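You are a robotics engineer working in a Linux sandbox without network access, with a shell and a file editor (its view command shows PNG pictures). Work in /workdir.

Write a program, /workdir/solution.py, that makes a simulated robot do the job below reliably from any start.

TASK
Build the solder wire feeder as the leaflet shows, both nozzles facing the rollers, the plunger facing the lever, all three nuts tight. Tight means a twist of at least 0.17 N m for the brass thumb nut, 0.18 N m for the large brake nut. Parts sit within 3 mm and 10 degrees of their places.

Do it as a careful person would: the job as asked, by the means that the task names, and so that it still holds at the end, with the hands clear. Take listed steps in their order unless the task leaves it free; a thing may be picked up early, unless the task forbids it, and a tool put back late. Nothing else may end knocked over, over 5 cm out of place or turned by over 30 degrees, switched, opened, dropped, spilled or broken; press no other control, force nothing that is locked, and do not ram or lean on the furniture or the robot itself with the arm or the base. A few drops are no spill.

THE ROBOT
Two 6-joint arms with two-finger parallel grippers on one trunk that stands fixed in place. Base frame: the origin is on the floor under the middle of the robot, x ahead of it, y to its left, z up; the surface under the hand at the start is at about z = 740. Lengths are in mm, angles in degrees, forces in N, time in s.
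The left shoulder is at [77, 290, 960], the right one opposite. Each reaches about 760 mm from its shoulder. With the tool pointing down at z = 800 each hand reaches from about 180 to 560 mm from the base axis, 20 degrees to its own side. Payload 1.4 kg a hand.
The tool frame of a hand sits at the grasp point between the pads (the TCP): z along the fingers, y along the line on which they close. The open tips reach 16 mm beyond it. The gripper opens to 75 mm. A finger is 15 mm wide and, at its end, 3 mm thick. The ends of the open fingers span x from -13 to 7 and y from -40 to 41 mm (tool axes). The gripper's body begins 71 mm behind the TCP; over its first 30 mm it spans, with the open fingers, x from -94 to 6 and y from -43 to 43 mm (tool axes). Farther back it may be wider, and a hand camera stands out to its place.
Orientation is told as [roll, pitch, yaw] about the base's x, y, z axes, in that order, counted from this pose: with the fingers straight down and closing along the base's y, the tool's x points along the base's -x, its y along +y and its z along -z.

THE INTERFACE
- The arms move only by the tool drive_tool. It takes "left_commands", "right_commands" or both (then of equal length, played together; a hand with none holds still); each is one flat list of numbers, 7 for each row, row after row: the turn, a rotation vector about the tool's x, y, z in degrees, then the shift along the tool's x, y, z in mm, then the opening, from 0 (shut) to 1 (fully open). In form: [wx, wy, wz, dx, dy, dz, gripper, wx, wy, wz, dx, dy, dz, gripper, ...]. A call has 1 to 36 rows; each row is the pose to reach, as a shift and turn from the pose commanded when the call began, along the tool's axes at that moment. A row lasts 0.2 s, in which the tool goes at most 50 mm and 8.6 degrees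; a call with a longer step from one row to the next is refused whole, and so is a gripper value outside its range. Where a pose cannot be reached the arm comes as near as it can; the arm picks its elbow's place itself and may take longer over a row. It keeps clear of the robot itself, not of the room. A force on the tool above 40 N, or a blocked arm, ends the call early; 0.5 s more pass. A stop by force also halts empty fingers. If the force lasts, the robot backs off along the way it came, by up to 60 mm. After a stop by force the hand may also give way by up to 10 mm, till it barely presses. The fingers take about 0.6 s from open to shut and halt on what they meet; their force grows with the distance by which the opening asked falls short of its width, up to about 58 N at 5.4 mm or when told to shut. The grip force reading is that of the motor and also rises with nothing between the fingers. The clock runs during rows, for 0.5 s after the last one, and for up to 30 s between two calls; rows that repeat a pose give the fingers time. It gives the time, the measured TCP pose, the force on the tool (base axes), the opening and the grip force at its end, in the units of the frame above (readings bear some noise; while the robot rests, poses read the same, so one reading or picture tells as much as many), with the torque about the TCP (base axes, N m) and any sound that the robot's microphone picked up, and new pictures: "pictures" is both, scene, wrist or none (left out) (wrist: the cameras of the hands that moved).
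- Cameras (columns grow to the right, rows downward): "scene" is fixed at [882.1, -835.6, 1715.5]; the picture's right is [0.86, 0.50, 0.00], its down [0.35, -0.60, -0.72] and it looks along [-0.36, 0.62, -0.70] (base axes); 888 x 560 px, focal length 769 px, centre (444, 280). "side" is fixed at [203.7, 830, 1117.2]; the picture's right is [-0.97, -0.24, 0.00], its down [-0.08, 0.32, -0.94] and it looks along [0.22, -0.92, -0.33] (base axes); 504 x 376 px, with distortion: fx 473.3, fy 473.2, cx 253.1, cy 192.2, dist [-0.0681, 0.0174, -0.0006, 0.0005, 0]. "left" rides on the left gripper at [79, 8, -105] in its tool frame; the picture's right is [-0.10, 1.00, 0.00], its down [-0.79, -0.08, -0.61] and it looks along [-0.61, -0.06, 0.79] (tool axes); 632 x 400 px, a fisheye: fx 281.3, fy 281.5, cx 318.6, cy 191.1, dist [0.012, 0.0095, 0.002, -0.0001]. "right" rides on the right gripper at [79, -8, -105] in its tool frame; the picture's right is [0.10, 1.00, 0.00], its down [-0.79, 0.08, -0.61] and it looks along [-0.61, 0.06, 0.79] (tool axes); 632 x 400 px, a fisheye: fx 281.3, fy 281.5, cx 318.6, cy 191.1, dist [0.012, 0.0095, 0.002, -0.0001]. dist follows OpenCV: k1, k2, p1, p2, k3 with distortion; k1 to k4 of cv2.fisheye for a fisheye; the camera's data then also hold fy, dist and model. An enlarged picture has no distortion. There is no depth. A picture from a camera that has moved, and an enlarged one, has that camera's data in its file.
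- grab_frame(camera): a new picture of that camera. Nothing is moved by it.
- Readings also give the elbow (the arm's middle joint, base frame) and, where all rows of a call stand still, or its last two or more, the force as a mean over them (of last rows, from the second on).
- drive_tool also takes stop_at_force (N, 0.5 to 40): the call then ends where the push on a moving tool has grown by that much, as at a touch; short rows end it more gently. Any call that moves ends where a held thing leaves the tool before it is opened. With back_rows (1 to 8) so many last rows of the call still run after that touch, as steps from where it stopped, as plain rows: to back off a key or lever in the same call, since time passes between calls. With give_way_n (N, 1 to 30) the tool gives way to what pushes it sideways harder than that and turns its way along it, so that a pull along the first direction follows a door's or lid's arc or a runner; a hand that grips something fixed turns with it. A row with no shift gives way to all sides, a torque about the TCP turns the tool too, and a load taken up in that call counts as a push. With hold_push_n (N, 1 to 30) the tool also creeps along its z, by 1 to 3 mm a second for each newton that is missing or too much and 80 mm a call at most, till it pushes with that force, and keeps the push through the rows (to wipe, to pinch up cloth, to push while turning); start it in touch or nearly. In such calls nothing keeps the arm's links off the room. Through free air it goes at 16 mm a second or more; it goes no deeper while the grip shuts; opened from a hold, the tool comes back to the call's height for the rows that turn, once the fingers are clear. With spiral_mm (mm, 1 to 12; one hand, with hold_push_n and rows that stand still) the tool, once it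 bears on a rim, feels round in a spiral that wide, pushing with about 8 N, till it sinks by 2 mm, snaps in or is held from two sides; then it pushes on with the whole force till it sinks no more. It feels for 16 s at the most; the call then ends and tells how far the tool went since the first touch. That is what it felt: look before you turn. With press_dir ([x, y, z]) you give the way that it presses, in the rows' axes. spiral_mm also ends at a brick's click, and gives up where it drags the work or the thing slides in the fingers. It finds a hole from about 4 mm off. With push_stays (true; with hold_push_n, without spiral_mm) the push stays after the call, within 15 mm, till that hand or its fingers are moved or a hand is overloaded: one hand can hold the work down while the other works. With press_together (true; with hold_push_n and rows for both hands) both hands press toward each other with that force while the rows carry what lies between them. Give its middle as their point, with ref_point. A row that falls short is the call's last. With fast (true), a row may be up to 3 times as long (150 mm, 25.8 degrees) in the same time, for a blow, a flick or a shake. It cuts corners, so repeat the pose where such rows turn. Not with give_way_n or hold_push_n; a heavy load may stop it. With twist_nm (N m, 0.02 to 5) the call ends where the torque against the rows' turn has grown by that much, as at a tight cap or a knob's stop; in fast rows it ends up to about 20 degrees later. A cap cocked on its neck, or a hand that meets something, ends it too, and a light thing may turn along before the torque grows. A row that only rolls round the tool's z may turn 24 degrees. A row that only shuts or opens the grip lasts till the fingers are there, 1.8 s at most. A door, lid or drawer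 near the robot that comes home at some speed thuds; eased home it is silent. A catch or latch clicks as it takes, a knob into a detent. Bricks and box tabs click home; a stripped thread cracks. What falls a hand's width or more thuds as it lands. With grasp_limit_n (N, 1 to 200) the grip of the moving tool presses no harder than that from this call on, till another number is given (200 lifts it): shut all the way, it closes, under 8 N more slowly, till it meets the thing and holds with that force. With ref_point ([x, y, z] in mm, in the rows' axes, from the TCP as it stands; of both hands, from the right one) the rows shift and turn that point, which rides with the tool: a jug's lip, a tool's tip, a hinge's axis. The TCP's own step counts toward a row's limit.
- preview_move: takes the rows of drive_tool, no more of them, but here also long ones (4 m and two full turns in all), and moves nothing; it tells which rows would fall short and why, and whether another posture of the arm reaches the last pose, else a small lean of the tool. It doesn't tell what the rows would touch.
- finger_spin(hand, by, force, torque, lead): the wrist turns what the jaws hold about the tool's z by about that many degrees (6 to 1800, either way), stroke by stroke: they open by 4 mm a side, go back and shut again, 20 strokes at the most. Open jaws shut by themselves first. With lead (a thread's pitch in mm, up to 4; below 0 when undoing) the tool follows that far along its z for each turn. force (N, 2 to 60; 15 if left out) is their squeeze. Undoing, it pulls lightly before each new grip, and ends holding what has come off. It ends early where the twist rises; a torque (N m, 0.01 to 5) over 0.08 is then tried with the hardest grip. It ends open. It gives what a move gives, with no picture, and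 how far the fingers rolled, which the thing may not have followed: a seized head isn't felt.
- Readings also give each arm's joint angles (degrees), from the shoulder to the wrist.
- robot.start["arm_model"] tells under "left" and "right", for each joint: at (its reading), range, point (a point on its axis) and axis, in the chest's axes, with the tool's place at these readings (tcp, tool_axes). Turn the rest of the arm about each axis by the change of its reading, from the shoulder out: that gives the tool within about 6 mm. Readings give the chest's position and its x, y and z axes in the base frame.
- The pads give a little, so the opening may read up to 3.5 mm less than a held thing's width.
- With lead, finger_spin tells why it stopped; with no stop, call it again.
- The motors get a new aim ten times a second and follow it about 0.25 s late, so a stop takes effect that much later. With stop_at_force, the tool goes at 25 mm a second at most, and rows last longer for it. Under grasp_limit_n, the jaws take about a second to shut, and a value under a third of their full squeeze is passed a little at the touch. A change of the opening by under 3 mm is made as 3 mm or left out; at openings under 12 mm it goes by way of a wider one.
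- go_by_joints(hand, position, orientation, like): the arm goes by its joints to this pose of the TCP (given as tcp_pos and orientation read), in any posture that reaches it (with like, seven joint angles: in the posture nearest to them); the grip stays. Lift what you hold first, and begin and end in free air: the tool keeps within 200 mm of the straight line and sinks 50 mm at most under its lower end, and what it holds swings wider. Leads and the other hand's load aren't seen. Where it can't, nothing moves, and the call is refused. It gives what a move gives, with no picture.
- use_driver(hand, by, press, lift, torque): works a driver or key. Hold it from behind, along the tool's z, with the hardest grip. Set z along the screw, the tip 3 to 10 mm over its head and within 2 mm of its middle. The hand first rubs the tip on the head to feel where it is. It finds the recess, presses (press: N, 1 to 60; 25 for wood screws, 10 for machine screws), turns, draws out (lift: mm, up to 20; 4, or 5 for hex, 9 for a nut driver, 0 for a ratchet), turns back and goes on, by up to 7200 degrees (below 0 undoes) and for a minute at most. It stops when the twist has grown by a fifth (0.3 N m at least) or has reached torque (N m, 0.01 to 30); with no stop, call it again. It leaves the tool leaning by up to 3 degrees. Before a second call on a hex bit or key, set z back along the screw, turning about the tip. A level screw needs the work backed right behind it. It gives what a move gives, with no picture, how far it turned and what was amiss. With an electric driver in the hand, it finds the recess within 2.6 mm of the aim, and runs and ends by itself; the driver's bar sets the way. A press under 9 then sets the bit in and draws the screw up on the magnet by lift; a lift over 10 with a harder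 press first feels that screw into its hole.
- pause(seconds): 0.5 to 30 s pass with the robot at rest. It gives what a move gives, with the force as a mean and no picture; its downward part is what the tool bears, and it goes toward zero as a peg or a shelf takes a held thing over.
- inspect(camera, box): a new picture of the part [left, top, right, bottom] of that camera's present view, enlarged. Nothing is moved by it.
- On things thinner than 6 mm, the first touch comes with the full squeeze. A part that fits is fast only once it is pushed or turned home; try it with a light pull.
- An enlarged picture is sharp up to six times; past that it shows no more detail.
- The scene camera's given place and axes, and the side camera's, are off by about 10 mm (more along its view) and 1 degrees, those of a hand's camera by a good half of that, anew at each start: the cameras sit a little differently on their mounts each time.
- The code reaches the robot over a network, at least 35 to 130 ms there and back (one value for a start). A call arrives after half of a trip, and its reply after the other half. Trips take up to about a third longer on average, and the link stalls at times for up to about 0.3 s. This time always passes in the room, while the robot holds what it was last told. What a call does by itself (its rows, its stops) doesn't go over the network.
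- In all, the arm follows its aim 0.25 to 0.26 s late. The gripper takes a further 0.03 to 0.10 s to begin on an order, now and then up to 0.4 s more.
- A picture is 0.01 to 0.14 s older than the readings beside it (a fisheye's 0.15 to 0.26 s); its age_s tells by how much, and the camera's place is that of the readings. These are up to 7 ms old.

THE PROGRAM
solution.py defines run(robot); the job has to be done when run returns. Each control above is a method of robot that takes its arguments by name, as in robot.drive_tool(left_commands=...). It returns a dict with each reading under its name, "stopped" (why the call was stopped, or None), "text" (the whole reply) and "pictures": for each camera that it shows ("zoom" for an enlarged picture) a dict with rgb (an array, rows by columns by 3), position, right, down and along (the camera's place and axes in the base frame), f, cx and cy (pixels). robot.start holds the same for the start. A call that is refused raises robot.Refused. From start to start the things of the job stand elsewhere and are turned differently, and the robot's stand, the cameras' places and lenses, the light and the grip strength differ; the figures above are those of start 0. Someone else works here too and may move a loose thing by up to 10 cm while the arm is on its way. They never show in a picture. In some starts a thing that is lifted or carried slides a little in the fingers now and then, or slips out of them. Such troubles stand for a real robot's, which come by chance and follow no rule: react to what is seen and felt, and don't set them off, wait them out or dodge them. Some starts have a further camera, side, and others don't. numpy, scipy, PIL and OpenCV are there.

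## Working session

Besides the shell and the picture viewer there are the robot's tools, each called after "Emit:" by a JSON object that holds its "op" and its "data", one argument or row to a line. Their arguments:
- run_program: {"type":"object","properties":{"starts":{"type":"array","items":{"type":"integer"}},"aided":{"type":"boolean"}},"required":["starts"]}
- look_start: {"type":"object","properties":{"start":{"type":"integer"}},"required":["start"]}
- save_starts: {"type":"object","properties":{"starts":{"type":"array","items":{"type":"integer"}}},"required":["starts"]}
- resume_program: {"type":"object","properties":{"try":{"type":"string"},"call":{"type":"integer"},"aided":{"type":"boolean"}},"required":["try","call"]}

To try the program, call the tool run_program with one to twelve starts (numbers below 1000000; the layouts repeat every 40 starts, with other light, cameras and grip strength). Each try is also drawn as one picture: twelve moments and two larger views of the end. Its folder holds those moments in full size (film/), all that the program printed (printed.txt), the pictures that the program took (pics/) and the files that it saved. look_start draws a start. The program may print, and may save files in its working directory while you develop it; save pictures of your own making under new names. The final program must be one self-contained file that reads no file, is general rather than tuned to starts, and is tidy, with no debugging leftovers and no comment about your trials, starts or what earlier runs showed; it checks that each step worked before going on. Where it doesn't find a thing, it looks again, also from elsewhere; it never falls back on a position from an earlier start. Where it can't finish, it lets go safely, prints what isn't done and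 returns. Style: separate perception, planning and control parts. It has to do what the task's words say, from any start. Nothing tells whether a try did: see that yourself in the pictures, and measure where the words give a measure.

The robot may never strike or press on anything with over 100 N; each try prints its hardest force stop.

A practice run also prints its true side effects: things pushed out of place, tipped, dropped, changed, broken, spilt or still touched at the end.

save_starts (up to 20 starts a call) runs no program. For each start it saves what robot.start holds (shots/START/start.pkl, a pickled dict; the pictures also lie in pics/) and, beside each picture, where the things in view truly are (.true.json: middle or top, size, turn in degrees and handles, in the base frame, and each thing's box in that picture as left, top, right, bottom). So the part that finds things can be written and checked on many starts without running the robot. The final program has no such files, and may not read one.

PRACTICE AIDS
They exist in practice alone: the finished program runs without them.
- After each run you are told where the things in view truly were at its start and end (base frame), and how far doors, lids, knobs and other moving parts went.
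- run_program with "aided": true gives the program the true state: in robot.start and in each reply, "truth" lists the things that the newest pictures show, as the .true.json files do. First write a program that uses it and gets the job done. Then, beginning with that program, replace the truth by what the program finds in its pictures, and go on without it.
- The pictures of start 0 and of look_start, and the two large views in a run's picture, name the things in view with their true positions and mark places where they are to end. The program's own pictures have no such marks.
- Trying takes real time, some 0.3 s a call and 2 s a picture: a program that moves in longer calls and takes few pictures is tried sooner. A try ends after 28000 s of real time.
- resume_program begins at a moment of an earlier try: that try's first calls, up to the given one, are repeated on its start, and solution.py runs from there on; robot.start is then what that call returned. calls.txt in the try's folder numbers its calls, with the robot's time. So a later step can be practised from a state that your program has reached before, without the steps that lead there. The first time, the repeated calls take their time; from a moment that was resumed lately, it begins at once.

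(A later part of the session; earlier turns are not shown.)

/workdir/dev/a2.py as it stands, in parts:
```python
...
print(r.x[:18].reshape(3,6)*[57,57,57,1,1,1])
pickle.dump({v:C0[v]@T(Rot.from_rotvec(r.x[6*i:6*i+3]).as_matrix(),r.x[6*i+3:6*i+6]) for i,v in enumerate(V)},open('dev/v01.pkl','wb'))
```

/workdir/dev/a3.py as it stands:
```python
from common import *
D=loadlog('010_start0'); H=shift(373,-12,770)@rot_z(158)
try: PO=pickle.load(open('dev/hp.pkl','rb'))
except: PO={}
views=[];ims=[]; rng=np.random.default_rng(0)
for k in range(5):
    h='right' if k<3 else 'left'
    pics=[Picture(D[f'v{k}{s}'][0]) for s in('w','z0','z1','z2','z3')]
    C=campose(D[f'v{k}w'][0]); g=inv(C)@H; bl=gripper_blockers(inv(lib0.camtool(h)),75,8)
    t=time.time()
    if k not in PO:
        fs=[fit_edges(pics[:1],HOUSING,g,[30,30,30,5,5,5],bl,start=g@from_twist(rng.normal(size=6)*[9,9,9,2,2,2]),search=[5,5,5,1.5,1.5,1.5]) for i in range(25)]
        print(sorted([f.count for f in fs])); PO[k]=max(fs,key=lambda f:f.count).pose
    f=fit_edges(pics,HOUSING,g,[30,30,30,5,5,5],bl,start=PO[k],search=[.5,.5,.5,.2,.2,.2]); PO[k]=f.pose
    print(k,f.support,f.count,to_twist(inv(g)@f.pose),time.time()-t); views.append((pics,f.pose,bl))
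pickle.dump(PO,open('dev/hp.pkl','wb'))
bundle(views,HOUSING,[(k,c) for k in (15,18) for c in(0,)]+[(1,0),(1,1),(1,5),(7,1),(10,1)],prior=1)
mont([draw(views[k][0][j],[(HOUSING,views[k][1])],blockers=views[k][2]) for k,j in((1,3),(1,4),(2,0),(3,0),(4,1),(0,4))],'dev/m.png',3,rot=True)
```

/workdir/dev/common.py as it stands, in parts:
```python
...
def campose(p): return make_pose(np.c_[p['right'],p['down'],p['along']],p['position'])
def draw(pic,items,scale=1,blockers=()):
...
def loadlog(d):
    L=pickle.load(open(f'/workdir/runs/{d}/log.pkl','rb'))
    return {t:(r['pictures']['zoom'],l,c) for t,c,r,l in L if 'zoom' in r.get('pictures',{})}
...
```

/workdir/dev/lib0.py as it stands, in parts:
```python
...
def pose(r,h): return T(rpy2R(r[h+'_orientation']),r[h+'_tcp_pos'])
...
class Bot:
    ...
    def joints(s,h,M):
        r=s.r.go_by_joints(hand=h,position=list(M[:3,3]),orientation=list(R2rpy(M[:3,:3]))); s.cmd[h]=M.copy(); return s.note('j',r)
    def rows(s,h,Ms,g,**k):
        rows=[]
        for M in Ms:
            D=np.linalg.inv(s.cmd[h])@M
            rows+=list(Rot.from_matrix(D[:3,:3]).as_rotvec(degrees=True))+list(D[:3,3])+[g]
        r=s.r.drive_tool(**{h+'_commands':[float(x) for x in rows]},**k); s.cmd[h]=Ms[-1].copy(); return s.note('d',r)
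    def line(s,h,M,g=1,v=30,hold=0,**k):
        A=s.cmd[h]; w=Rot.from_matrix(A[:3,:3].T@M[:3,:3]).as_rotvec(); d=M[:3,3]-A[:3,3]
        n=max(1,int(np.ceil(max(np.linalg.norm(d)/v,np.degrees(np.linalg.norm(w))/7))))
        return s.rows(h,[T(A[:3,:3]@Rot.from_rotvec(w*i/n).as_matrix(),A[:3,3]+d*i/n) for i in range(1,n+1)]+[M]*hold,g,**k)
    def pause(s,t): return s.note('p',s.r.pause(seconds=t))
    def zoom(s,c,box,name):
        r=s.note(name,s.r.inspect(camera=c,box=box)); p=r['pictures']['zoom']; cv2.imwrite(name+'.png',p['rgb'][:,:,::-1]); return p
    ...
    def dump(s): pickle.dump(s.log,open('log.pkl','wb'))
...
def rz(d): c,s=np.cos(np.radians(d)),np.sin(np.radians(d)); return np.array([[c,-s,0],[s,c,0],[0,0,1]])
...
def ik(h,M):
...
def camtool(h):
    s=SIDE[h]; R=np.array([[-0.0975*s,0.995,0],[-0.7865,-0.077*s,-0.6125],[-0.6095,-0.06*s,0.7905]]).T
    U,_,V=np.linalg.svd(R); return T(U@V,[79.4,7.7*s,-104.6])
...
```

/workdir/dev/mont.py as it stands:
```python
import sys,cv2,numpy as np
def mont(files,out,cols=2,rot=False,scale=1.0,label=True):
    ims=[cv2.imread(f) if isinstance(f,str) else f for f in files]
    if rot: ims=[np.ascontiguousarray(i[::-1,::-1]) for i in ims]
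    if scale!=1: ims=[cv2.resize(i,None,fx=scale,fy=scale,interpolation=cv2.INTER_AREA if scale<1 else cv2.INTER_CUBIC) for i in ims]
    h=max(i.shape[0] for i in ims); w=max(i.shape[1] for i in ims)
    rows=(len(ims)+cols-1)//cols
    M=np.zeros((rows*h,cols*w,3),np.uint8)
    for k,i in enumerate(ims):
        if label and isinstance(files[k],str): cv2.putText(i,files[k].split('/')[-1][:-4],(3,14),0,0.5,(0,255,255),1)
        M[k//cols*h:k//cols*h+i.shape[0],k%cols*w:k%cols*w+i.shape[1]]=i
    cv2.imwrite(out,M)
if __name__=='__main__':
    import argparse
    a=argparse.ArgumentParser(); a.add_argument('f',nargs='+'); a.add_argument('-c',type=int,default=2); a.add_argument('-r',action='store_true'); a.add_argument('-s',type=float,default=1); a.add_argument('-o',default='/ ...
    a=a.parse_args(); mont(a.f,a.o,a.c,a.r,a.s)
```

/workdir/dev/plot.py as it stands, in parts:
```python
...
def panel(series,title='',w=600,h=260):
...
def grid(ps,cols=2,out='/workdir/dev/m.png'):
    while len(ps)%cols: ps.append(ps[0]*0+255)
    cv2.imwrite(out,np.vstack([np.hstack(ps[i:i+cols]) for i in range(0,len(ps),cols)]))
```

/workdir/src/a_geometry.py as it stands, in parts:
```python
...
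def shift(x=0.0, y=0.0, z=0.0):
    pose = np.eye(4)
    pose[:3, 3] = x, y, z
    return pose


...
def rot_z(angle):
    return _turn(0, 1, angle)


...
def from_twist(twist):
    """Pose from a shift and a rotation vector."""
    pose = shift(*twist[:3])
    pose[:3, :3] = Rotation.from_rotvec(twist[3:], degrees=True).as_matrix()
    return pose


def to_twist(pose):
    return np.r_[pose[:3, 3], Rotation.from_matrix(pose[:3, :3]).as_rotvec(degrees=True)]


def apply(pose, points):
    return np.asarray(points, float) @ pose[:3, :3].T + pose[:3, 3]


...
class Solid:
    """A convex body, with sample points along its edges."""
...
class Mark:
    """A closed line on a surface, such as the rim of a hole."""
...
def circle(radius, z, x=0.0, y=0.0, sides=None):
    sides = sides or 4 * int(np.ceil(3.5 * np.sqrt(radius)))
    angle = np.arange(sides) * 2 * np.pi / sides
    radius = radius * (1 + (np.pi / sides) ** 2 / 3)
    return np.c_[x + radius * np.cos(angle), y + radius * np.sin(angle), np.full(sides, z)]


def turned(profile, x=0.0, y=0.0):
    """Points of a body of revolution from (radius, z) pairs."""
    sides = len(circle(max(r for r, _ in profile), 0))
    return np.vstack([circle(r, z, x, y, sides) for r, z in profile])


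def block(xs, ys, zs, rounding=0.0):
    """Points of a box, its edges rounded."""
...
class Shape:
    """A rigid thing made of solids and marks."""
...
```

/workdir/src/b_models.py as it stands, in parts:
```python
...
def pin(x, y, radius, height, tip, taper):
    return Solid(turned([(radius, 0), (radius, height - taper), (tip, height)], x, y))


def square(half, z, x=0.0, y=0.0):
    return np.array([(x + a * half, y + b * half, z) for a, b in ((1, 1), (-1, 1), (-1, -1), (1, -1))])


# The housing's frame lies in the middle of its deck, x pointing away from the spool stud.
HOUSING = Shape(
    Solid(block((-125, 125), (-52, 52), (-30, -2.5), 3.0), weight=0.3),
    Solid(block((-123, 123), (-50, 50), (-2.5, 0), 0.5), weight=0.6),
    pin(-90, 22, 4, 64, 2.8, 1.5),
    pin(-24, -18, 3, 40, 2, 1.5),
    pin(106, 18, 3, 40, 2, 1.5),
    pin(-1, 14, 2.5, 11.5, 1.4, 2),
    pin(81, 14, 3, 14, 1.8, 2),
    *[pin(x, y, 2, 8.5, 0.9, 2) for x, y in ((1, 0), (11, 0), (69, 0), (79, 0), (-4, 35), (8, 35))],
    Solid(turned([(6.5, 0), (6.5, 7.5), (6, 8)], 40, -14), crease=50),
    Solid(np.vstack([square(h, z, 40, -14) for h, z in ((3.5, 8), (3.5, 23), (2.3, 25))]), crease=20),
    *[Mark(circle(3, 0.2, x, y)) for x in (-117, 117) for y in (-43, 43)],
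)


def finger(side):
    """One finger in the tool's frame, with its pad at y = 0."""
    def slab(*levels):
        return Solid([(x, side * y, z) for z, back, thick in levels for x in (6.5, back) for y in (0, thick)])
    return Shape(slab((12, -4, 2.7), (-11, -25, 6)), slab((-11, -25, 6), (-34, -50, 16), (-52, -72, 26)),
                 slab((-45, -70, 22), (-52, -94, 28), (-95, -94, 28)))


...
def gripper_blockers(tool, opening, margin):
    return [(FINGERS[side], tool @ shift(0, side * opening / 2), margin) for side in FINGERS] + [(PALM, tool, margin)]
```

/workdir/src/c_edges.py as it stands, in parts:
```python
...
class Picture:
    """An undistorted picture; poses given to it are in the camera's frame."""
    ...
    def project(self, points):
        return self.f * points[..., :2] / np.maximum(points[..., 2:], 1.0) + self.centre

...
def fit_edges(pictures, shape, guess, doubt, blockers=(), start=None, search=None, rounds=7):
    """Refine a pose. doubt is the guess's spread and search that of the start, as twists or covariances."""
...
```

View /workdir/dev/m.png

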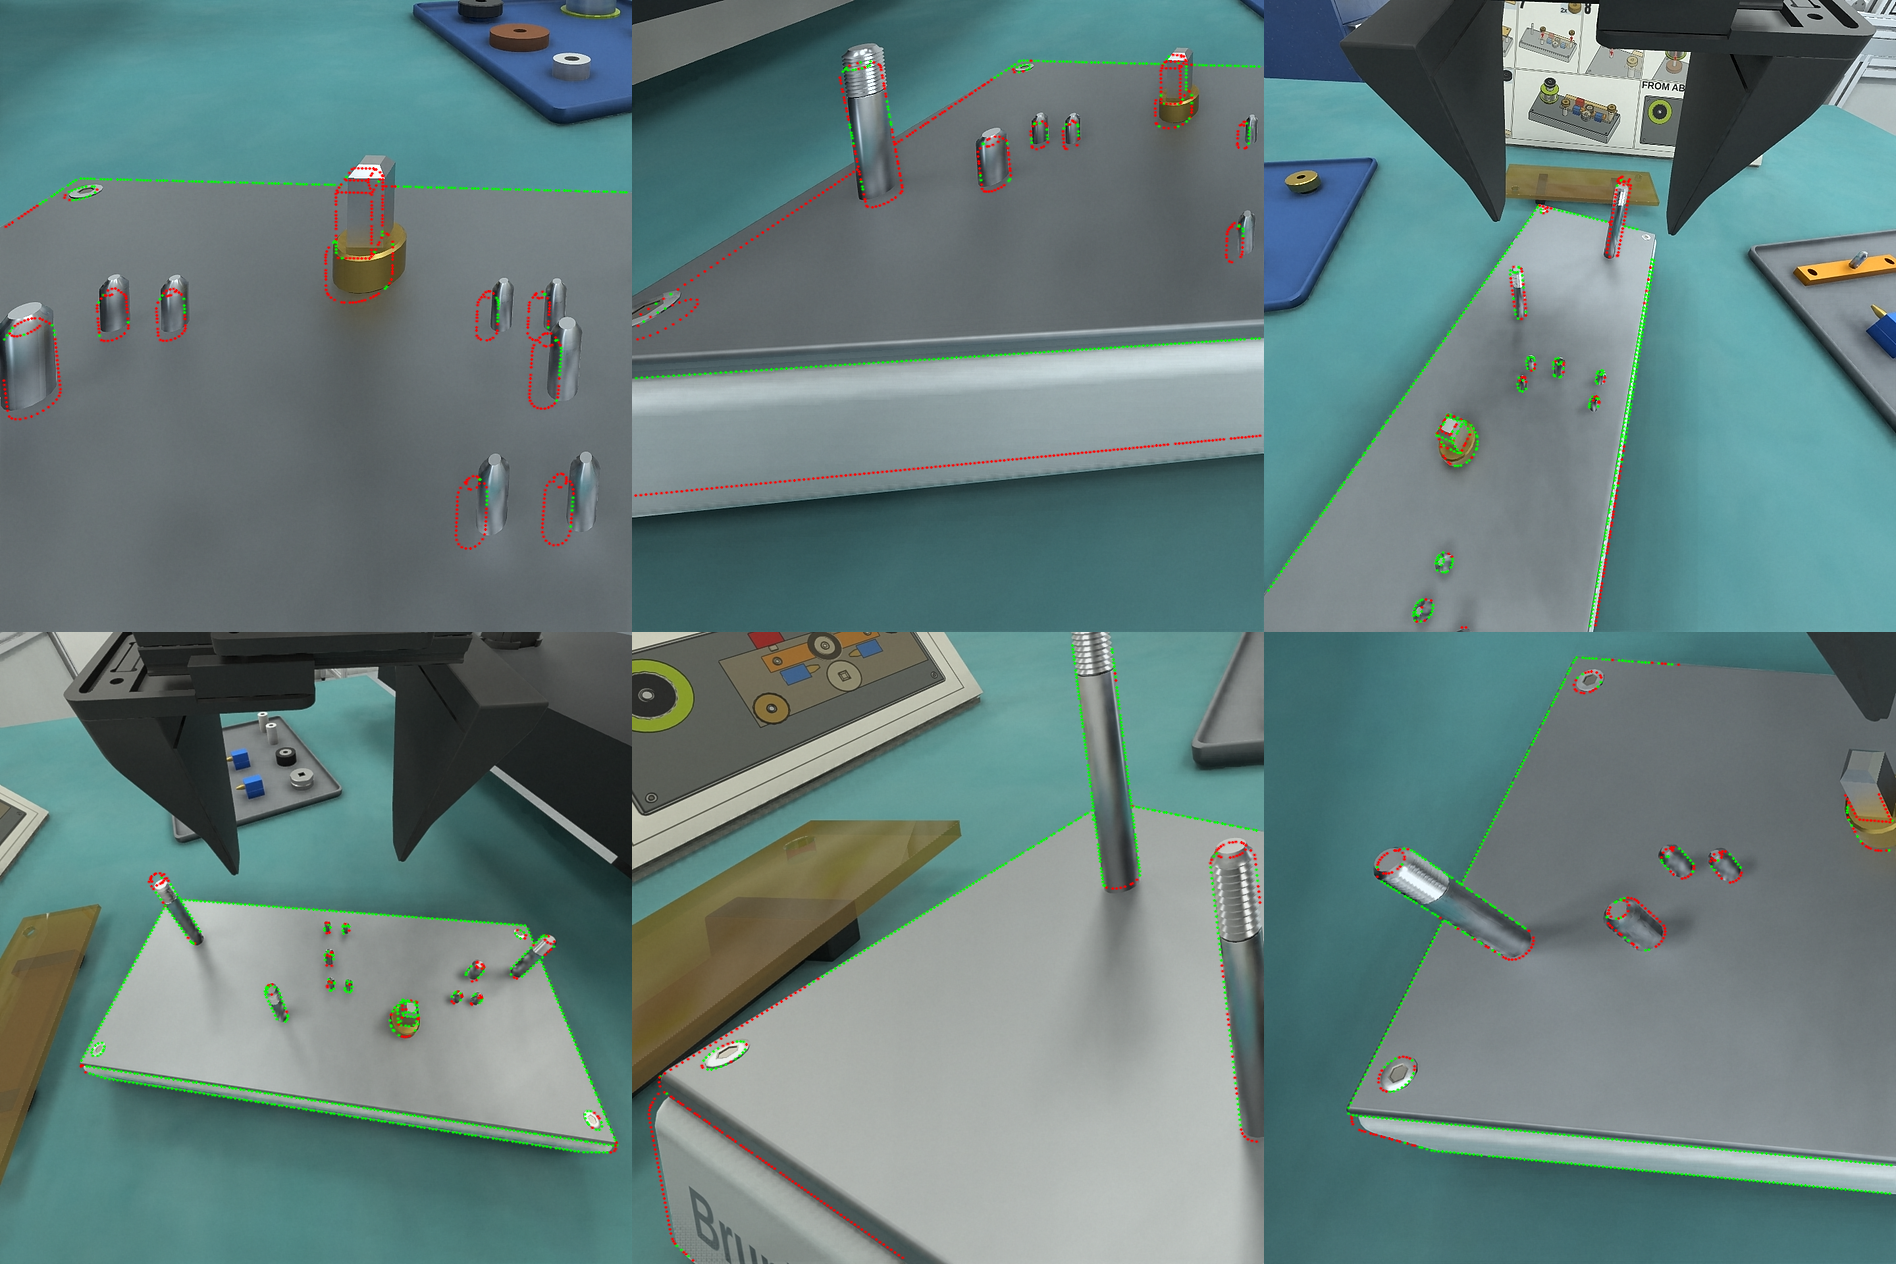

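```bash
cd /workdir; python3 - <<'E'
import pickle,re
P=pickle.load(open('dev/hp.pkl','rb')); P[1]=pickle.load(open('dev/v01.pkl','rb'))['v1']; del P[2]; pickle.dump(P,open('dev/hp.pkl','wb'))
s=open('src/b_models.py').read()
a=s.index('HOUSING = '); b=s.index('def finger')
s=s[:a]+'''HOUSING = Shape(
    Solid(block((-125, 125), (-52, 52), (-32, -4), 3.0), weight=0.3),
    Solid(block((-123, 123), (-50, 50), (-4, 0), 0.7), weight=0.6),
    pin(-90, 22, 4, 62, 2.8, 1.5),
    pin(-24, -18, 3, 40, 2, 1.5),
    pin(106, 18, 3, 40, 2, 1.5),
    pin(-1, 14.5, 2.5, 12, 1.4, 2),
    pin(81, 14.5, 3, 14, 1.8, 2),
    *[pin(x, y, 2, 9, 0.8, 2) for x, y in ((1, 0), (11, 0), (69, 0), (79, 0), (-4, 35), (8, 35))],
    Solid(turned([(7, 0), (7, 7.5), (6.5, 8)], 40, -14.5), crease=50),
    Solid(np.vstack([square(h, z, 40, -14.5) for h, z in ((3.5, 8), (3.5, 23), (2.3, 25))]), crease=20),
    *[Mark(circle(3, 0.1, x, y)) for x in (-116.5, 116.5) for y in (-43, 43)],
)


'''+s[b:]
open('src/b_models.py','w').write(s)
s=open('dev/a3.py').read()
s=s.replace("[(k,c) for k in (15,18) for c in(0,)]+[(1,0),(1,1),(1,5),(7,1),(10,1)]","[(3,0),(4,0),(3,4),(4,4),(11,4),(7,1),(10,1)]").replace("search=[.5,.5,.5,.2,.2,.2]","search=[.7,.7,.7,.3,.3,.3]")
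open('dev/a3.py','w').write(s)
E
python3 dev/a3.py >/dev/null;python3 dev/a3.py
```

```text
0 0.7324088112012844 2454 [  6.69 -11.29  11.53  -3.54  -1.03   0.5 ] 0.558504581451416
1 0.7195998044156922 2350 [ 3.37 -3.58 19.1  -3.65  0.42  1.55] 0.5992884635925293
2 0.6274947537616649 1847 [ 4.68 -7.56 14.2  -2.68 -0.05  0.36] 0.5044951438903809
3 0.7470895699691142 2636 [ 5.74  4.67  2.34  1.96 -1.21  0.14] 0.5576801300048828
4 0.7904593094944515 2357 [ 2.15  4.02  5.92  1.64 -0.39 -0.39] 0.5654196739196777
piece centre | half | z | dx dy d(r|hx) d(rtop|hy) dz0 dz1 | n inl
0 [0. 0.] [125.04  52.04] -32.0 -4.0 | [-0.05  0.03 -0.53 -0.12  0.59 -1.19] 1905 0.98
1 [0. 0.] [123.01  50.01] -4.0 0.0 | [-0.26  0.02 -0.18 -0.06  0.17 -0.21] 6374 0.95
2 [-90.  22.] [4.02 4.02] 0.0 62.0 | [ 0.1  -0.29 -0.03 -0.3  -1.2  -0.26] 1988 0.41
3 [-24. -18.] [3.01 3.01] 0.0 40.0 | [-0.    0.03 -0.1  -0.02 -0.   -0.01] 1225 0.81
4 [106.  18.] [3.01 3.01] 0.0 40.0 | [ 0.    0.   -0.09 -0.01  0.    0.05] 678 0.85
5 [-1.  14.5] [2.51 2.51] 0.0 12.0 | [ 0.    0.01  0.1  -0.04 -0.01  0.03] 820 0.77
6 [81.  14.5] [3.01 3.01] 0.0 14.0 | [ 0.02  0.02  0.   -0.03 -0.04  0.01] 678 0.9
7 [1. 0.] [2.02 2.02] 0.0 9.0 | [ 0.02 -0.   -0.01 -0.07  0.01  0.07] 581 0.76
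8 [11.  0.] [2.02 2.02] 0.0 9.0 | [ 0.02 -0.01 -0.02 -0.06 -0.02  0.06] 653 0.78
9 [69.  0.] [2.02 2.02] 0.0 9.0 | [ 0.03  0.01 -0.01 -0.03 -0.06  0.02] 528 0.84
10 [79.  0.] [2.02 2.02] 0.0 9.0 | [ 0.02  0.    0.   -0.02 -0.04  0.02] 462 0.87
11 [-4. 35.] [2.02 2.02] 0.0 9.0 | [ 0.01  0.    0.02 -0.04  0.    0.02] 558 0.78
12 [ 8. 35.] [2.02 2.02] 0.0 9.0 | [ 0.01  0.02  0.01 -0.03 -0.01  0.04] 610 0.8
13 [ 40.  -14.5] [7.01 7.01] 0.0 8.0 | [ 0.03 -0.01 -0.06 -0.18  0.47  0.09] 859 0.86
14 [ 40.  -14.5] [3.5 3.5] 8.0 25.0 | [ 0.03 -0.01  0.04 -0.29  0.03 -0.08] 1429 0.91
15 [-116.5  -43. ] [2.97 2.97] 0.1 0.1 | [ 0.16 -0.   -0.07  0.    0.14  0.14] 212 0.64
16 [-116.5   43. ] [2.97 2.97] 0.1 0.1 | [-0.   -0.08 -0.02  0.    0.1   0.1 ] 77 0.81
17 [116.5 -43. ] [2.97 2.97] 0.1 0.1 | [-0.46 -0.06 -0.08  0.    0.16  0.16] 148 0.85
18 [116.5  43. ] [2.97 2.97] 0.1 0.1 | [-0.53  0.08 -0.04  0.    0.34  0.34] 104 0.88
```

```bash
cd /workdir; sed -i 's/(-116.5, 116.5)/(-116, 116)/; s/circle(3, 0.1, x, y)/circle(2.95, 0.2, x, y)/; s/(2.3, 25)/(2, 25)/; s/(6.5, 8)\]/(6.4, 8)]/; s/(7, 7.5)/(7, 7.4)/; s/-18, 3, 40/-18, 2.92, 40/; s/106, 18, 3, 40/106, 18, 2.92, 40/; s/14.5, 2.5, 12/14.5, 2.6, 12/; s/pin(-90, 22, 4, 62, 2.8, 1.5)/pin(-89, 21, 3.92, 62, 2.8, 1.5)/' src/b_models.py; python3 dev/a3.py >/dev/null;python3 dev/a3.py | sed -n '1,11p;20,30p'; cat >> dev/a3.py <<'E'
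ims=[]
for k in range(5):
    for p in views[k][0][1:2]:
        im=draw(p,[(HOUSING,views[k][1])],2); c=(p.project(apply(views[k][1],[-89,21,30]))*2).astype(int); c=np.clip(c,[190,420],[1264-190,1264-420]); ims.append(im[c[1]-420:c[1]+420,c[0]-190:c[0]+190])
mont(ims,'dev/m.png',5,rot=True)
E
python3 dev/a3.py >/dev/null
```

```text
0 0.7495300331214755 2490 [  6.68 -11.28  11.56  -3.53  -1.07   0.5 ] 0.407700777053833
1 0.7811119918469034 2510 [ 3.36 -3.56 19.11 -3.65  0.4   1.57] 0.4224691390991211
2 0.656519601269501 1894 [ 4.64 -7.56 14.24 -2.65 -0.04  0.35] 0.3751091957092285
3 0.8068055775629857 2770 [ 5.74  4.66  2.39  1.97 -1.23  0.15] 0.42783451080322266
4 0.8374116367591085 2462 [ 2.14  4.06  5.92  1.63 -0.4  -0.43] 0.4144246578216553
piece centre | half | z | dx dy d(r|hx) d(rtop|hy) dz0 dz1 | n inl
0 [0. 0.] [125.04  52.04] -32.0 -4.0 | [-0.04  0.02 -0.55 -0.12  0.63 -1.14] 1907 0.98
1 [0. 0.] [123.01  50.01] -4.0 0.0 | [-0.26  0.02 -0.17 -0.05  0.21 -0.21] 6373 0.95
2 [-89.  21.] [3.94 3.94] 0.0 62.0 | [ 0.19 -0.26  0.01  0.15 -0.53 -0.21] 2001 0.48
3 [-24. -18.] [2.94 2.94] 0.0 40.0 | [-0.    0.04 -0.03 -0.03 -0.   -0.01] 1187 0.81
4 [106.  18.] [2.94 2.94] 0.0 40.0 | [ 0.   -0.   -0.01 -0.01  0.    0.04] 656 0.84
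13 [ 40.  -14.5] [7.01 7.01] 0.0 8.0 | [ 0.02 -0.01 -0.06 -0.15  0.49  0.16] 857 0.86
14 [ 40.  -14.5] [3.5 3.5] 8.0 25.0 | [ 0.03  0.    0.05  0.04  0.02 -0.04] 1399 0.92
15 [-116.  -43.] [2.93 2.93] 0.2 0.2 | [-0.14 -0.01 -0.1   0.    0.07  0.07] 218 0.55
16 [-116.   43.] [2.93 2.93] 0.2 0.2 | [-0.16 -0.1   0.04  0.    0.15  0.15] 72 0.62
17 [116. -43.] [2.93 2.93] 0.2 0.2 | [ 0.03 -0.09 -0.02  0.    0.06  0.06] 148 0.81
18 [116.  43.] [2.93 2.93] 0.2 0.2 | [-0.12  0.03 -0.03  0.    0.26  0.26] 107 0.73
```

View /workdir/dev/m.png

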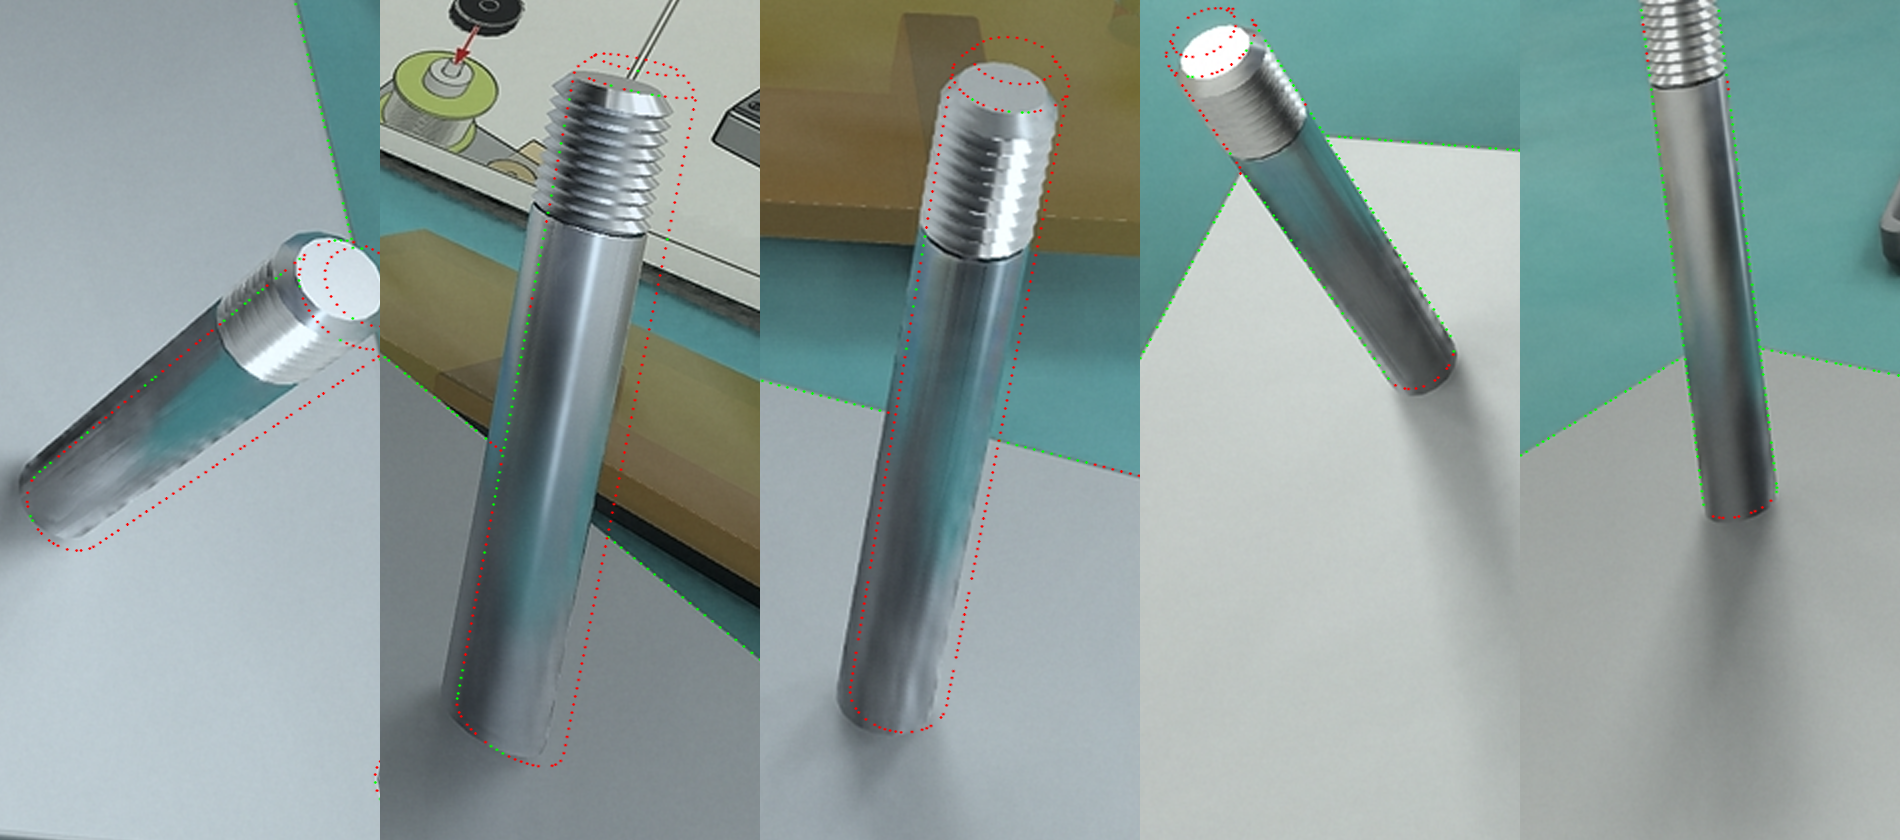

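```bash
cd /workdir; sed -i 's/pin(-89, 21, 3.92, 62, 2.8, 1.5)/pin(-88, 20, 3.92, 61.5, 2.8, 1.5)/; s/(-123, 123), (-50, 50), (-4, 0), 0.7)/(-123, 123), (-50, 50), (-4, 0), 1.0)/; s/(-125, 125), (-52, 52), (-32, -4), 3.0/(-125, 125), (-52, 52), (-32, -4), 4.0/' src/b_models.py; python3 dev/a3.py >/dev/null;python3 dev/a3.py | sed -n '1,11p'
cat > dev/a4.py <<'E'
from common import *
D=loadlog('008_start0'); H=shift(373,-12,772)@rot_z(158); h='right'; rng=np.random.default_rng(0)
bl=gripper_blockers(inv(lib0.camtool(h)),75,8); E=None; R=[]
for k,(p,l,c) in D.items():
    pics=[Picture(p)]; C=campose(p); g=inv(C)@H
    if E is None:
        fs=[fit_edges(pics,HOUSING,g,[30,30,30,5,5,5],bl,start=g@from_twist(np.array([5,-9,12,-3,0,.5])+rng.normal(size=6)*[2,2,2,1,1,1]),search=[3,3,3,1,1,1]) for i in range(15)]
        E=inv(g)@max(fs,key=lambda f:f.count).pose
    f=fit_edges(pics,HOUSING,g,[30,30,30,5,5,5],bl,start=g@E,search=[.7,.7,.7,.3,.3,.3])
    true=H@E@inv(f.pose)@inv(lib0.camtool(h))
    R.append([np.r_[lib0.ik(h,M),M[:3,3]] for M in (c[h],lib0.pose(l,h),true,C@inv(lib0.camtool(h)))])
    print(k,round(f.support,2),to_twist(inv(g)@f.pose),np.sqrt(np.diag(f.covariance))) if k in('s01','d05') else 0
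R=np.array(R); R-=R[0,0]
grid([panel(list(R[:,:,j].T),f'j{j} cmd(b) read(r) true(g) camread(o)') for j in range(9)],3)
E
python3 dev/a4.py
```

```text
0 0.8111704494882066 2655 [  6.61 -11.21  11.74  -3.46  -1.09   0.5 ] 0.5178146362304688
1 0.8568449785798236 2794 [ 3.33 -3.44 19.19 -3.76  0.42  1.53] 0.5358197689056396
2 0.7867409270571328 2206 [ 4.78 -7.5  14.86 -3.3  -0.09  0.35] 0.48267078399658203
3 0.8473312713141412 2891 [ 5.74  4.62  2.59  1.95 -1.23  0.14] 0.46225428581237793
4 0.8908173170258207 2721 [ 2.14  4.11  5.95  1.7  -0.37 -0.45] 0.41150522232055664
piece centre | half | z | dx dy d(r|hx) d(rtop|hy) dz0 dz1 | n inl
0 [0. 0.] [125.05  52.05] -32.0 -4.0 | [-0.11  0.03  0.1  -0.08 -0.19 -0.18] 1890 1.0
1 [0. 0.] [123.01  50.01] -4.0 0.0 | [-0.23  0.02 -0.14 -0.04 -0.09 -0.09] 6362 0.94
2 [-88.  20.] [3.94 3.94] 0.0 61.5 | [-0.01  0.03 -0.02  0.12  0.11 -1.16] 1985 0.81
3 [-24. -18.] [2.94 2.94] 0.0 40.0 | [ 0.   -0.   -0.02 -0.03 -0.   -0.01] 1180 0.85
4 [106.  18.] [2.94 2.94] 0.0 40.0 | [ 0.    0.   -0.   -0.01 -0.    0.01] 658 0.84
s01 0.89 [  5.46 -11.01  12.51  -3.56  -0.47   0.75] [0.05 0.04 0.12 0.1  0.08 0.03]
d05 0.89 [  5.47 -10.75  11.87  -3.56  -0.62   0.59] [0.05 0.05 0.13 0.11 0.09 0.03]
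```

View /workdir/dev/m.png

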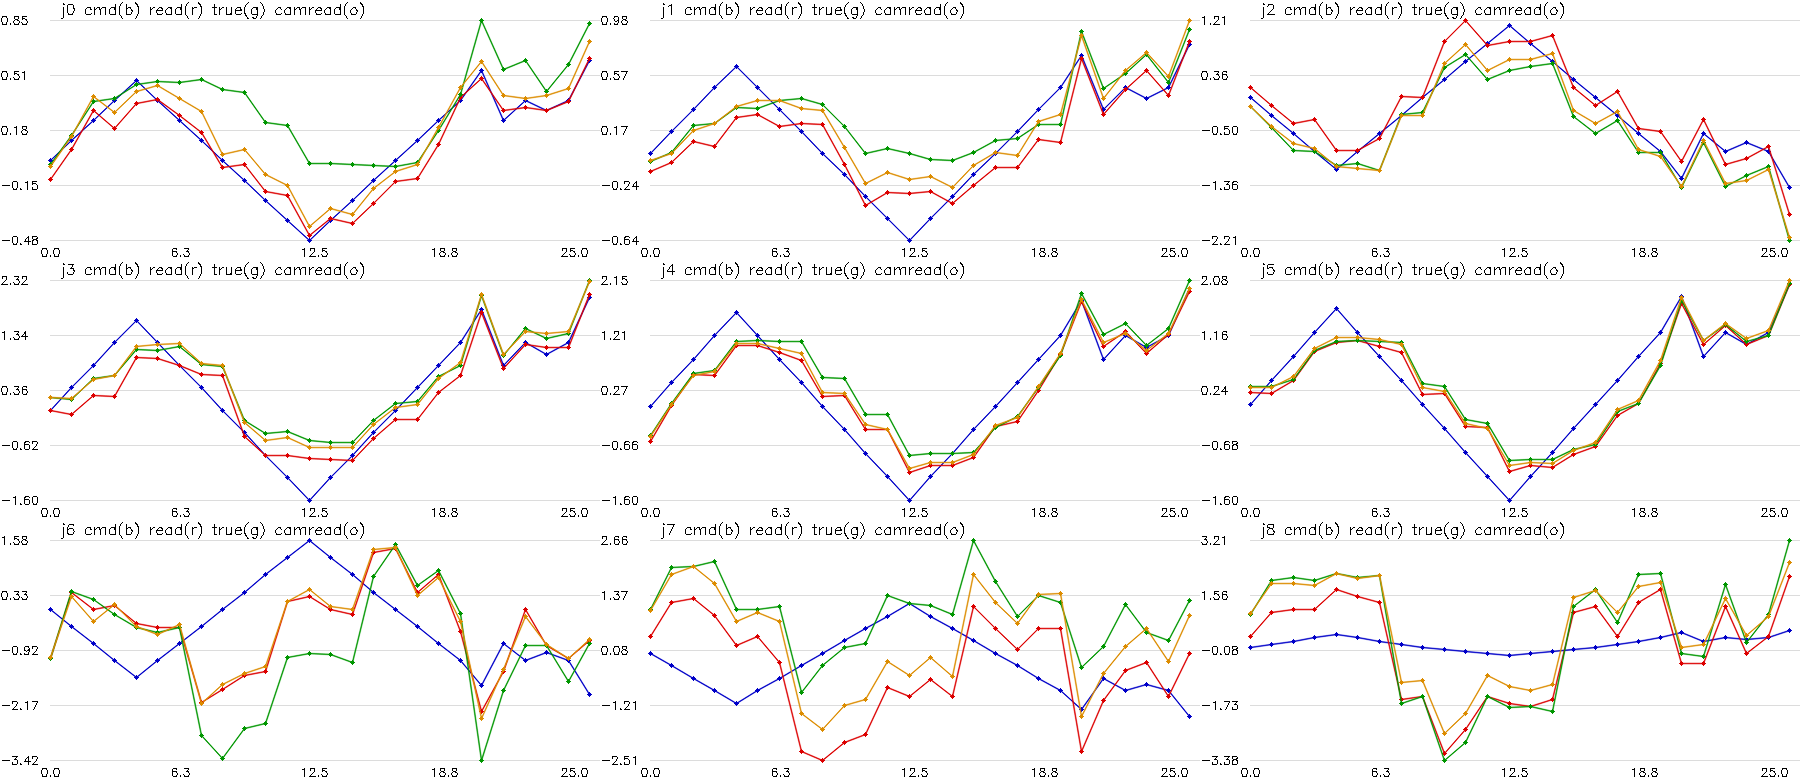

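```bash
cd /workdir; sed -i 's/pin(-88, 20, 3.92, 61.5, 2.8, 1.5)/pin(-88, 20, 3.92, 60.2, 2.85, 1.5)/' src/b_models.py; cat > solution.py <<'E'
import sys; sys.path.insert(0,'/workdir/dev')
from lib0 import *
def run(robot):
    b=Bot(robot); h='right'
    def sh(M,d): N=M.copy(); N[:3,3]+=rz(41)@d; return N
    n=[0]
    def pic(): b.pause(.5); b.zoom(h,[148,0,488,250],f's{n[0]:03d}'); n[0]+=1
    try:
        b.joints('left',P(300,330,1000))
        M=P(380,-20,870,yaw=40,tilt=10)
        b.line(h,M); b.pause(1); pic()
        for k in range(8):
            b.rows(h,[sh(M,[0,0,z]) for z in (8,16,16,12,8,4,0,0,0)],1); pic()
        for k in range(8):
            b.rows(h,[sh(M,[-z/2,-z/2,z]) for z in (8,16,16,14,12,10,8,6,5,4,3,2,1,0,0)],1); pic()
        for d,m in (([0,0,-1.5],8),([.5,0,0],8),([-.5,0,0],10),([0,.5,0],8),([0,-.7,0],14)):
            for k in range(m):
                b.rows(h,[sh(b.cmd[h],d)],1); pic()
    finally: b.dump()
E
cat > dev/a4.py <<'E'
from common import *
D=loadlog(sorted(os.listdir('runs'))[-1]); H=shift(373,-12,774)@rot_z(158); h='right'; rng=np.random.default_rng(0)
bl=gripper_blockers(inv(lib0.camtool(h)),75,8); E=None; R=[]
for k,(p,l,c) in D.items():
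    pics=[Picture(p)]; C=campose(p); g=inv(C)@H
    if E is None:
        fs=[fit_edges(pics,HOUSING,g,[30,30,30,5,5,5],bl,start=g@from_twist(np.array([5,-10,10,-3.5,-.5,.5])+rng.normal(size=6)*[2,2,2,1,1,1]),search=[3,3,3,1,1,1]) for i in range(15)]
        E=inv(g)@max(fs,key=lambda f:f.count).pose
    f=fit_edges(pics,HOUSING,g,[30,30,30,5,5,5],bl,start=g@E,search=[1,1,.7,.3,.3,.3])
    true=H@E@inv(f.pose)@inv(lib0.camtool(h))
    R.append([np.r_[lib0.ik(h,M),(rot_z(-41)@M)[:3,3]] for M in (c[h],lib0.pose(l,h),true)])
    if f.support<.8: print(k,f.support)
R=np.array(R); R-=R[0,0]; np.save('dev/R.npy',R)
R[:,:,1:4]-=R[:,:1,1:4]; R[:,:,8]-=R[:,:1,8]
grid([panel(list(R[:,:,j].T),f'j{j} cmd(b) read(r) true(g)',900,270) for j in (0,1,2,3,4,6,7,8)],2)
E
```

```text
(no output)
```

Emit:
{"op": "run_program", "data": {
  "starts": [0]
}}

```text
start 0: the program ran to its end; ended at 171 s after 197 calls; force stops 0; side effects: none; picture: runs/011_start0/film.png
truly, at the start (base frame, mm): feeder housing middle [373.0, -12.0, 787.0], turned 158.0 degrees; drive roller middle [333.0, -257.0, 751.0], turned -82.0 degrees; pinch lever middle [452.0, -276.0, 756.0], turned -82.0 degrees; pinch roller middle [341.0, -316.0, 751.0], turned -82.0 degrees; spring block middle [465.0, -390.0, 754.0], turned -82.0 degrees; wire guide middle [396.0, -253.0, 755.0], turned 8.0 degrees; wire guide middle [405.0, -322.0, 755.0], turned 8.0 degrees; spacer sleeve middle [349.0, -375.0, 757.0], turned -82.0 degrees; spacer sleeve middle [355.0, -420.0, 757.0], turned -82.0 degrees; amber roller cover middle [564.0, -52.0, 754.0], turned -94.0 degrees; brake disc middle [450.0, 274.0, 748.0], turned -81.0 degrees; small solder spool middle [538.0, 357.0, 760.0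], turned -81.0 degrees; pressure collar middle [461.0, 205.0, 749.0], turned -81.0 degrees; brass thumb nut middle [551.0, 275.0, 751.0], turned 99.0 degrees; brass thumb nut middle [561.0, 216.0, 751.0], turned 99.0 degrees; large brake nut middle [439.0, 343.0, 751.0], turned 99.0 degrees
truly, at the end (base frame, mm): feeder housing middle [373.0, -12.0, 787.0], turned 158.0 degrees; drive roller middle [333.0, -257.0, 751.0], turned -82.0 degrees; pinch lever middle [452.0, -276.0, 756.0], turned -82.0 degrees; pinch roller middle [341.0, -316.0, 751.0], turned -82.0 degrees; spring block middle [465.0, -390.0, 754.0], turned -82.0 degrees; wire guide middle [396.0, -253.0, 755.0], turned 8.0 degrees; wire guide middle [405.0, -322.0, 755.0], turned 8.0 degrees; spacer sleeve middle [349.0, -375.0, 757.0], turned -82.0 degrees; spacer sleeve middle [355.0, -420.0, 757.0], turned -82.0 degrees; amber roller cover middle [564.0, -52.0, 754.0], turned -94.0 degrees; brake disc middle [450.0, 274.0, 748.0], turned -81.0 degrees; small solder spool middle [538.0, 357.0, 760.0], turned -81.0 degrees; pressure collar middle [461.0, 205.0, 749.0], turned -81.0 degrees; brass thumb nut middle [551.0, 275.0, 751.0], turned 99.0 degrees; brass thumb nut middle [561.0, 216.0, 751.0], turned 99.0 degrees; large brake nut middle [439.0, 343.0, 751.0], turned 99.0 degrees
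```

```bash
cd /workdir; python3 dev/a4.py
```

```text
s027 0.6632258064516129
s028 0.655424274973147
s029 0.6717622080679406
s030 0.6489856297548605
s031 0.6504201680672268
s032 0.6537087623450304
s033 0.6647810601298973
s054 0.6586928662964545
s055 0.6532309660908509
s056 0.5406801549720189
s057 0.6652378911273038
s058 0.6532414387249623
s059 0.6615953053683981
s060 0.6581158779301194
s061 0.5562853907134767
s062 0.5419675090252708
s063 0.6621499548328817
s064 0.553395838097416
```

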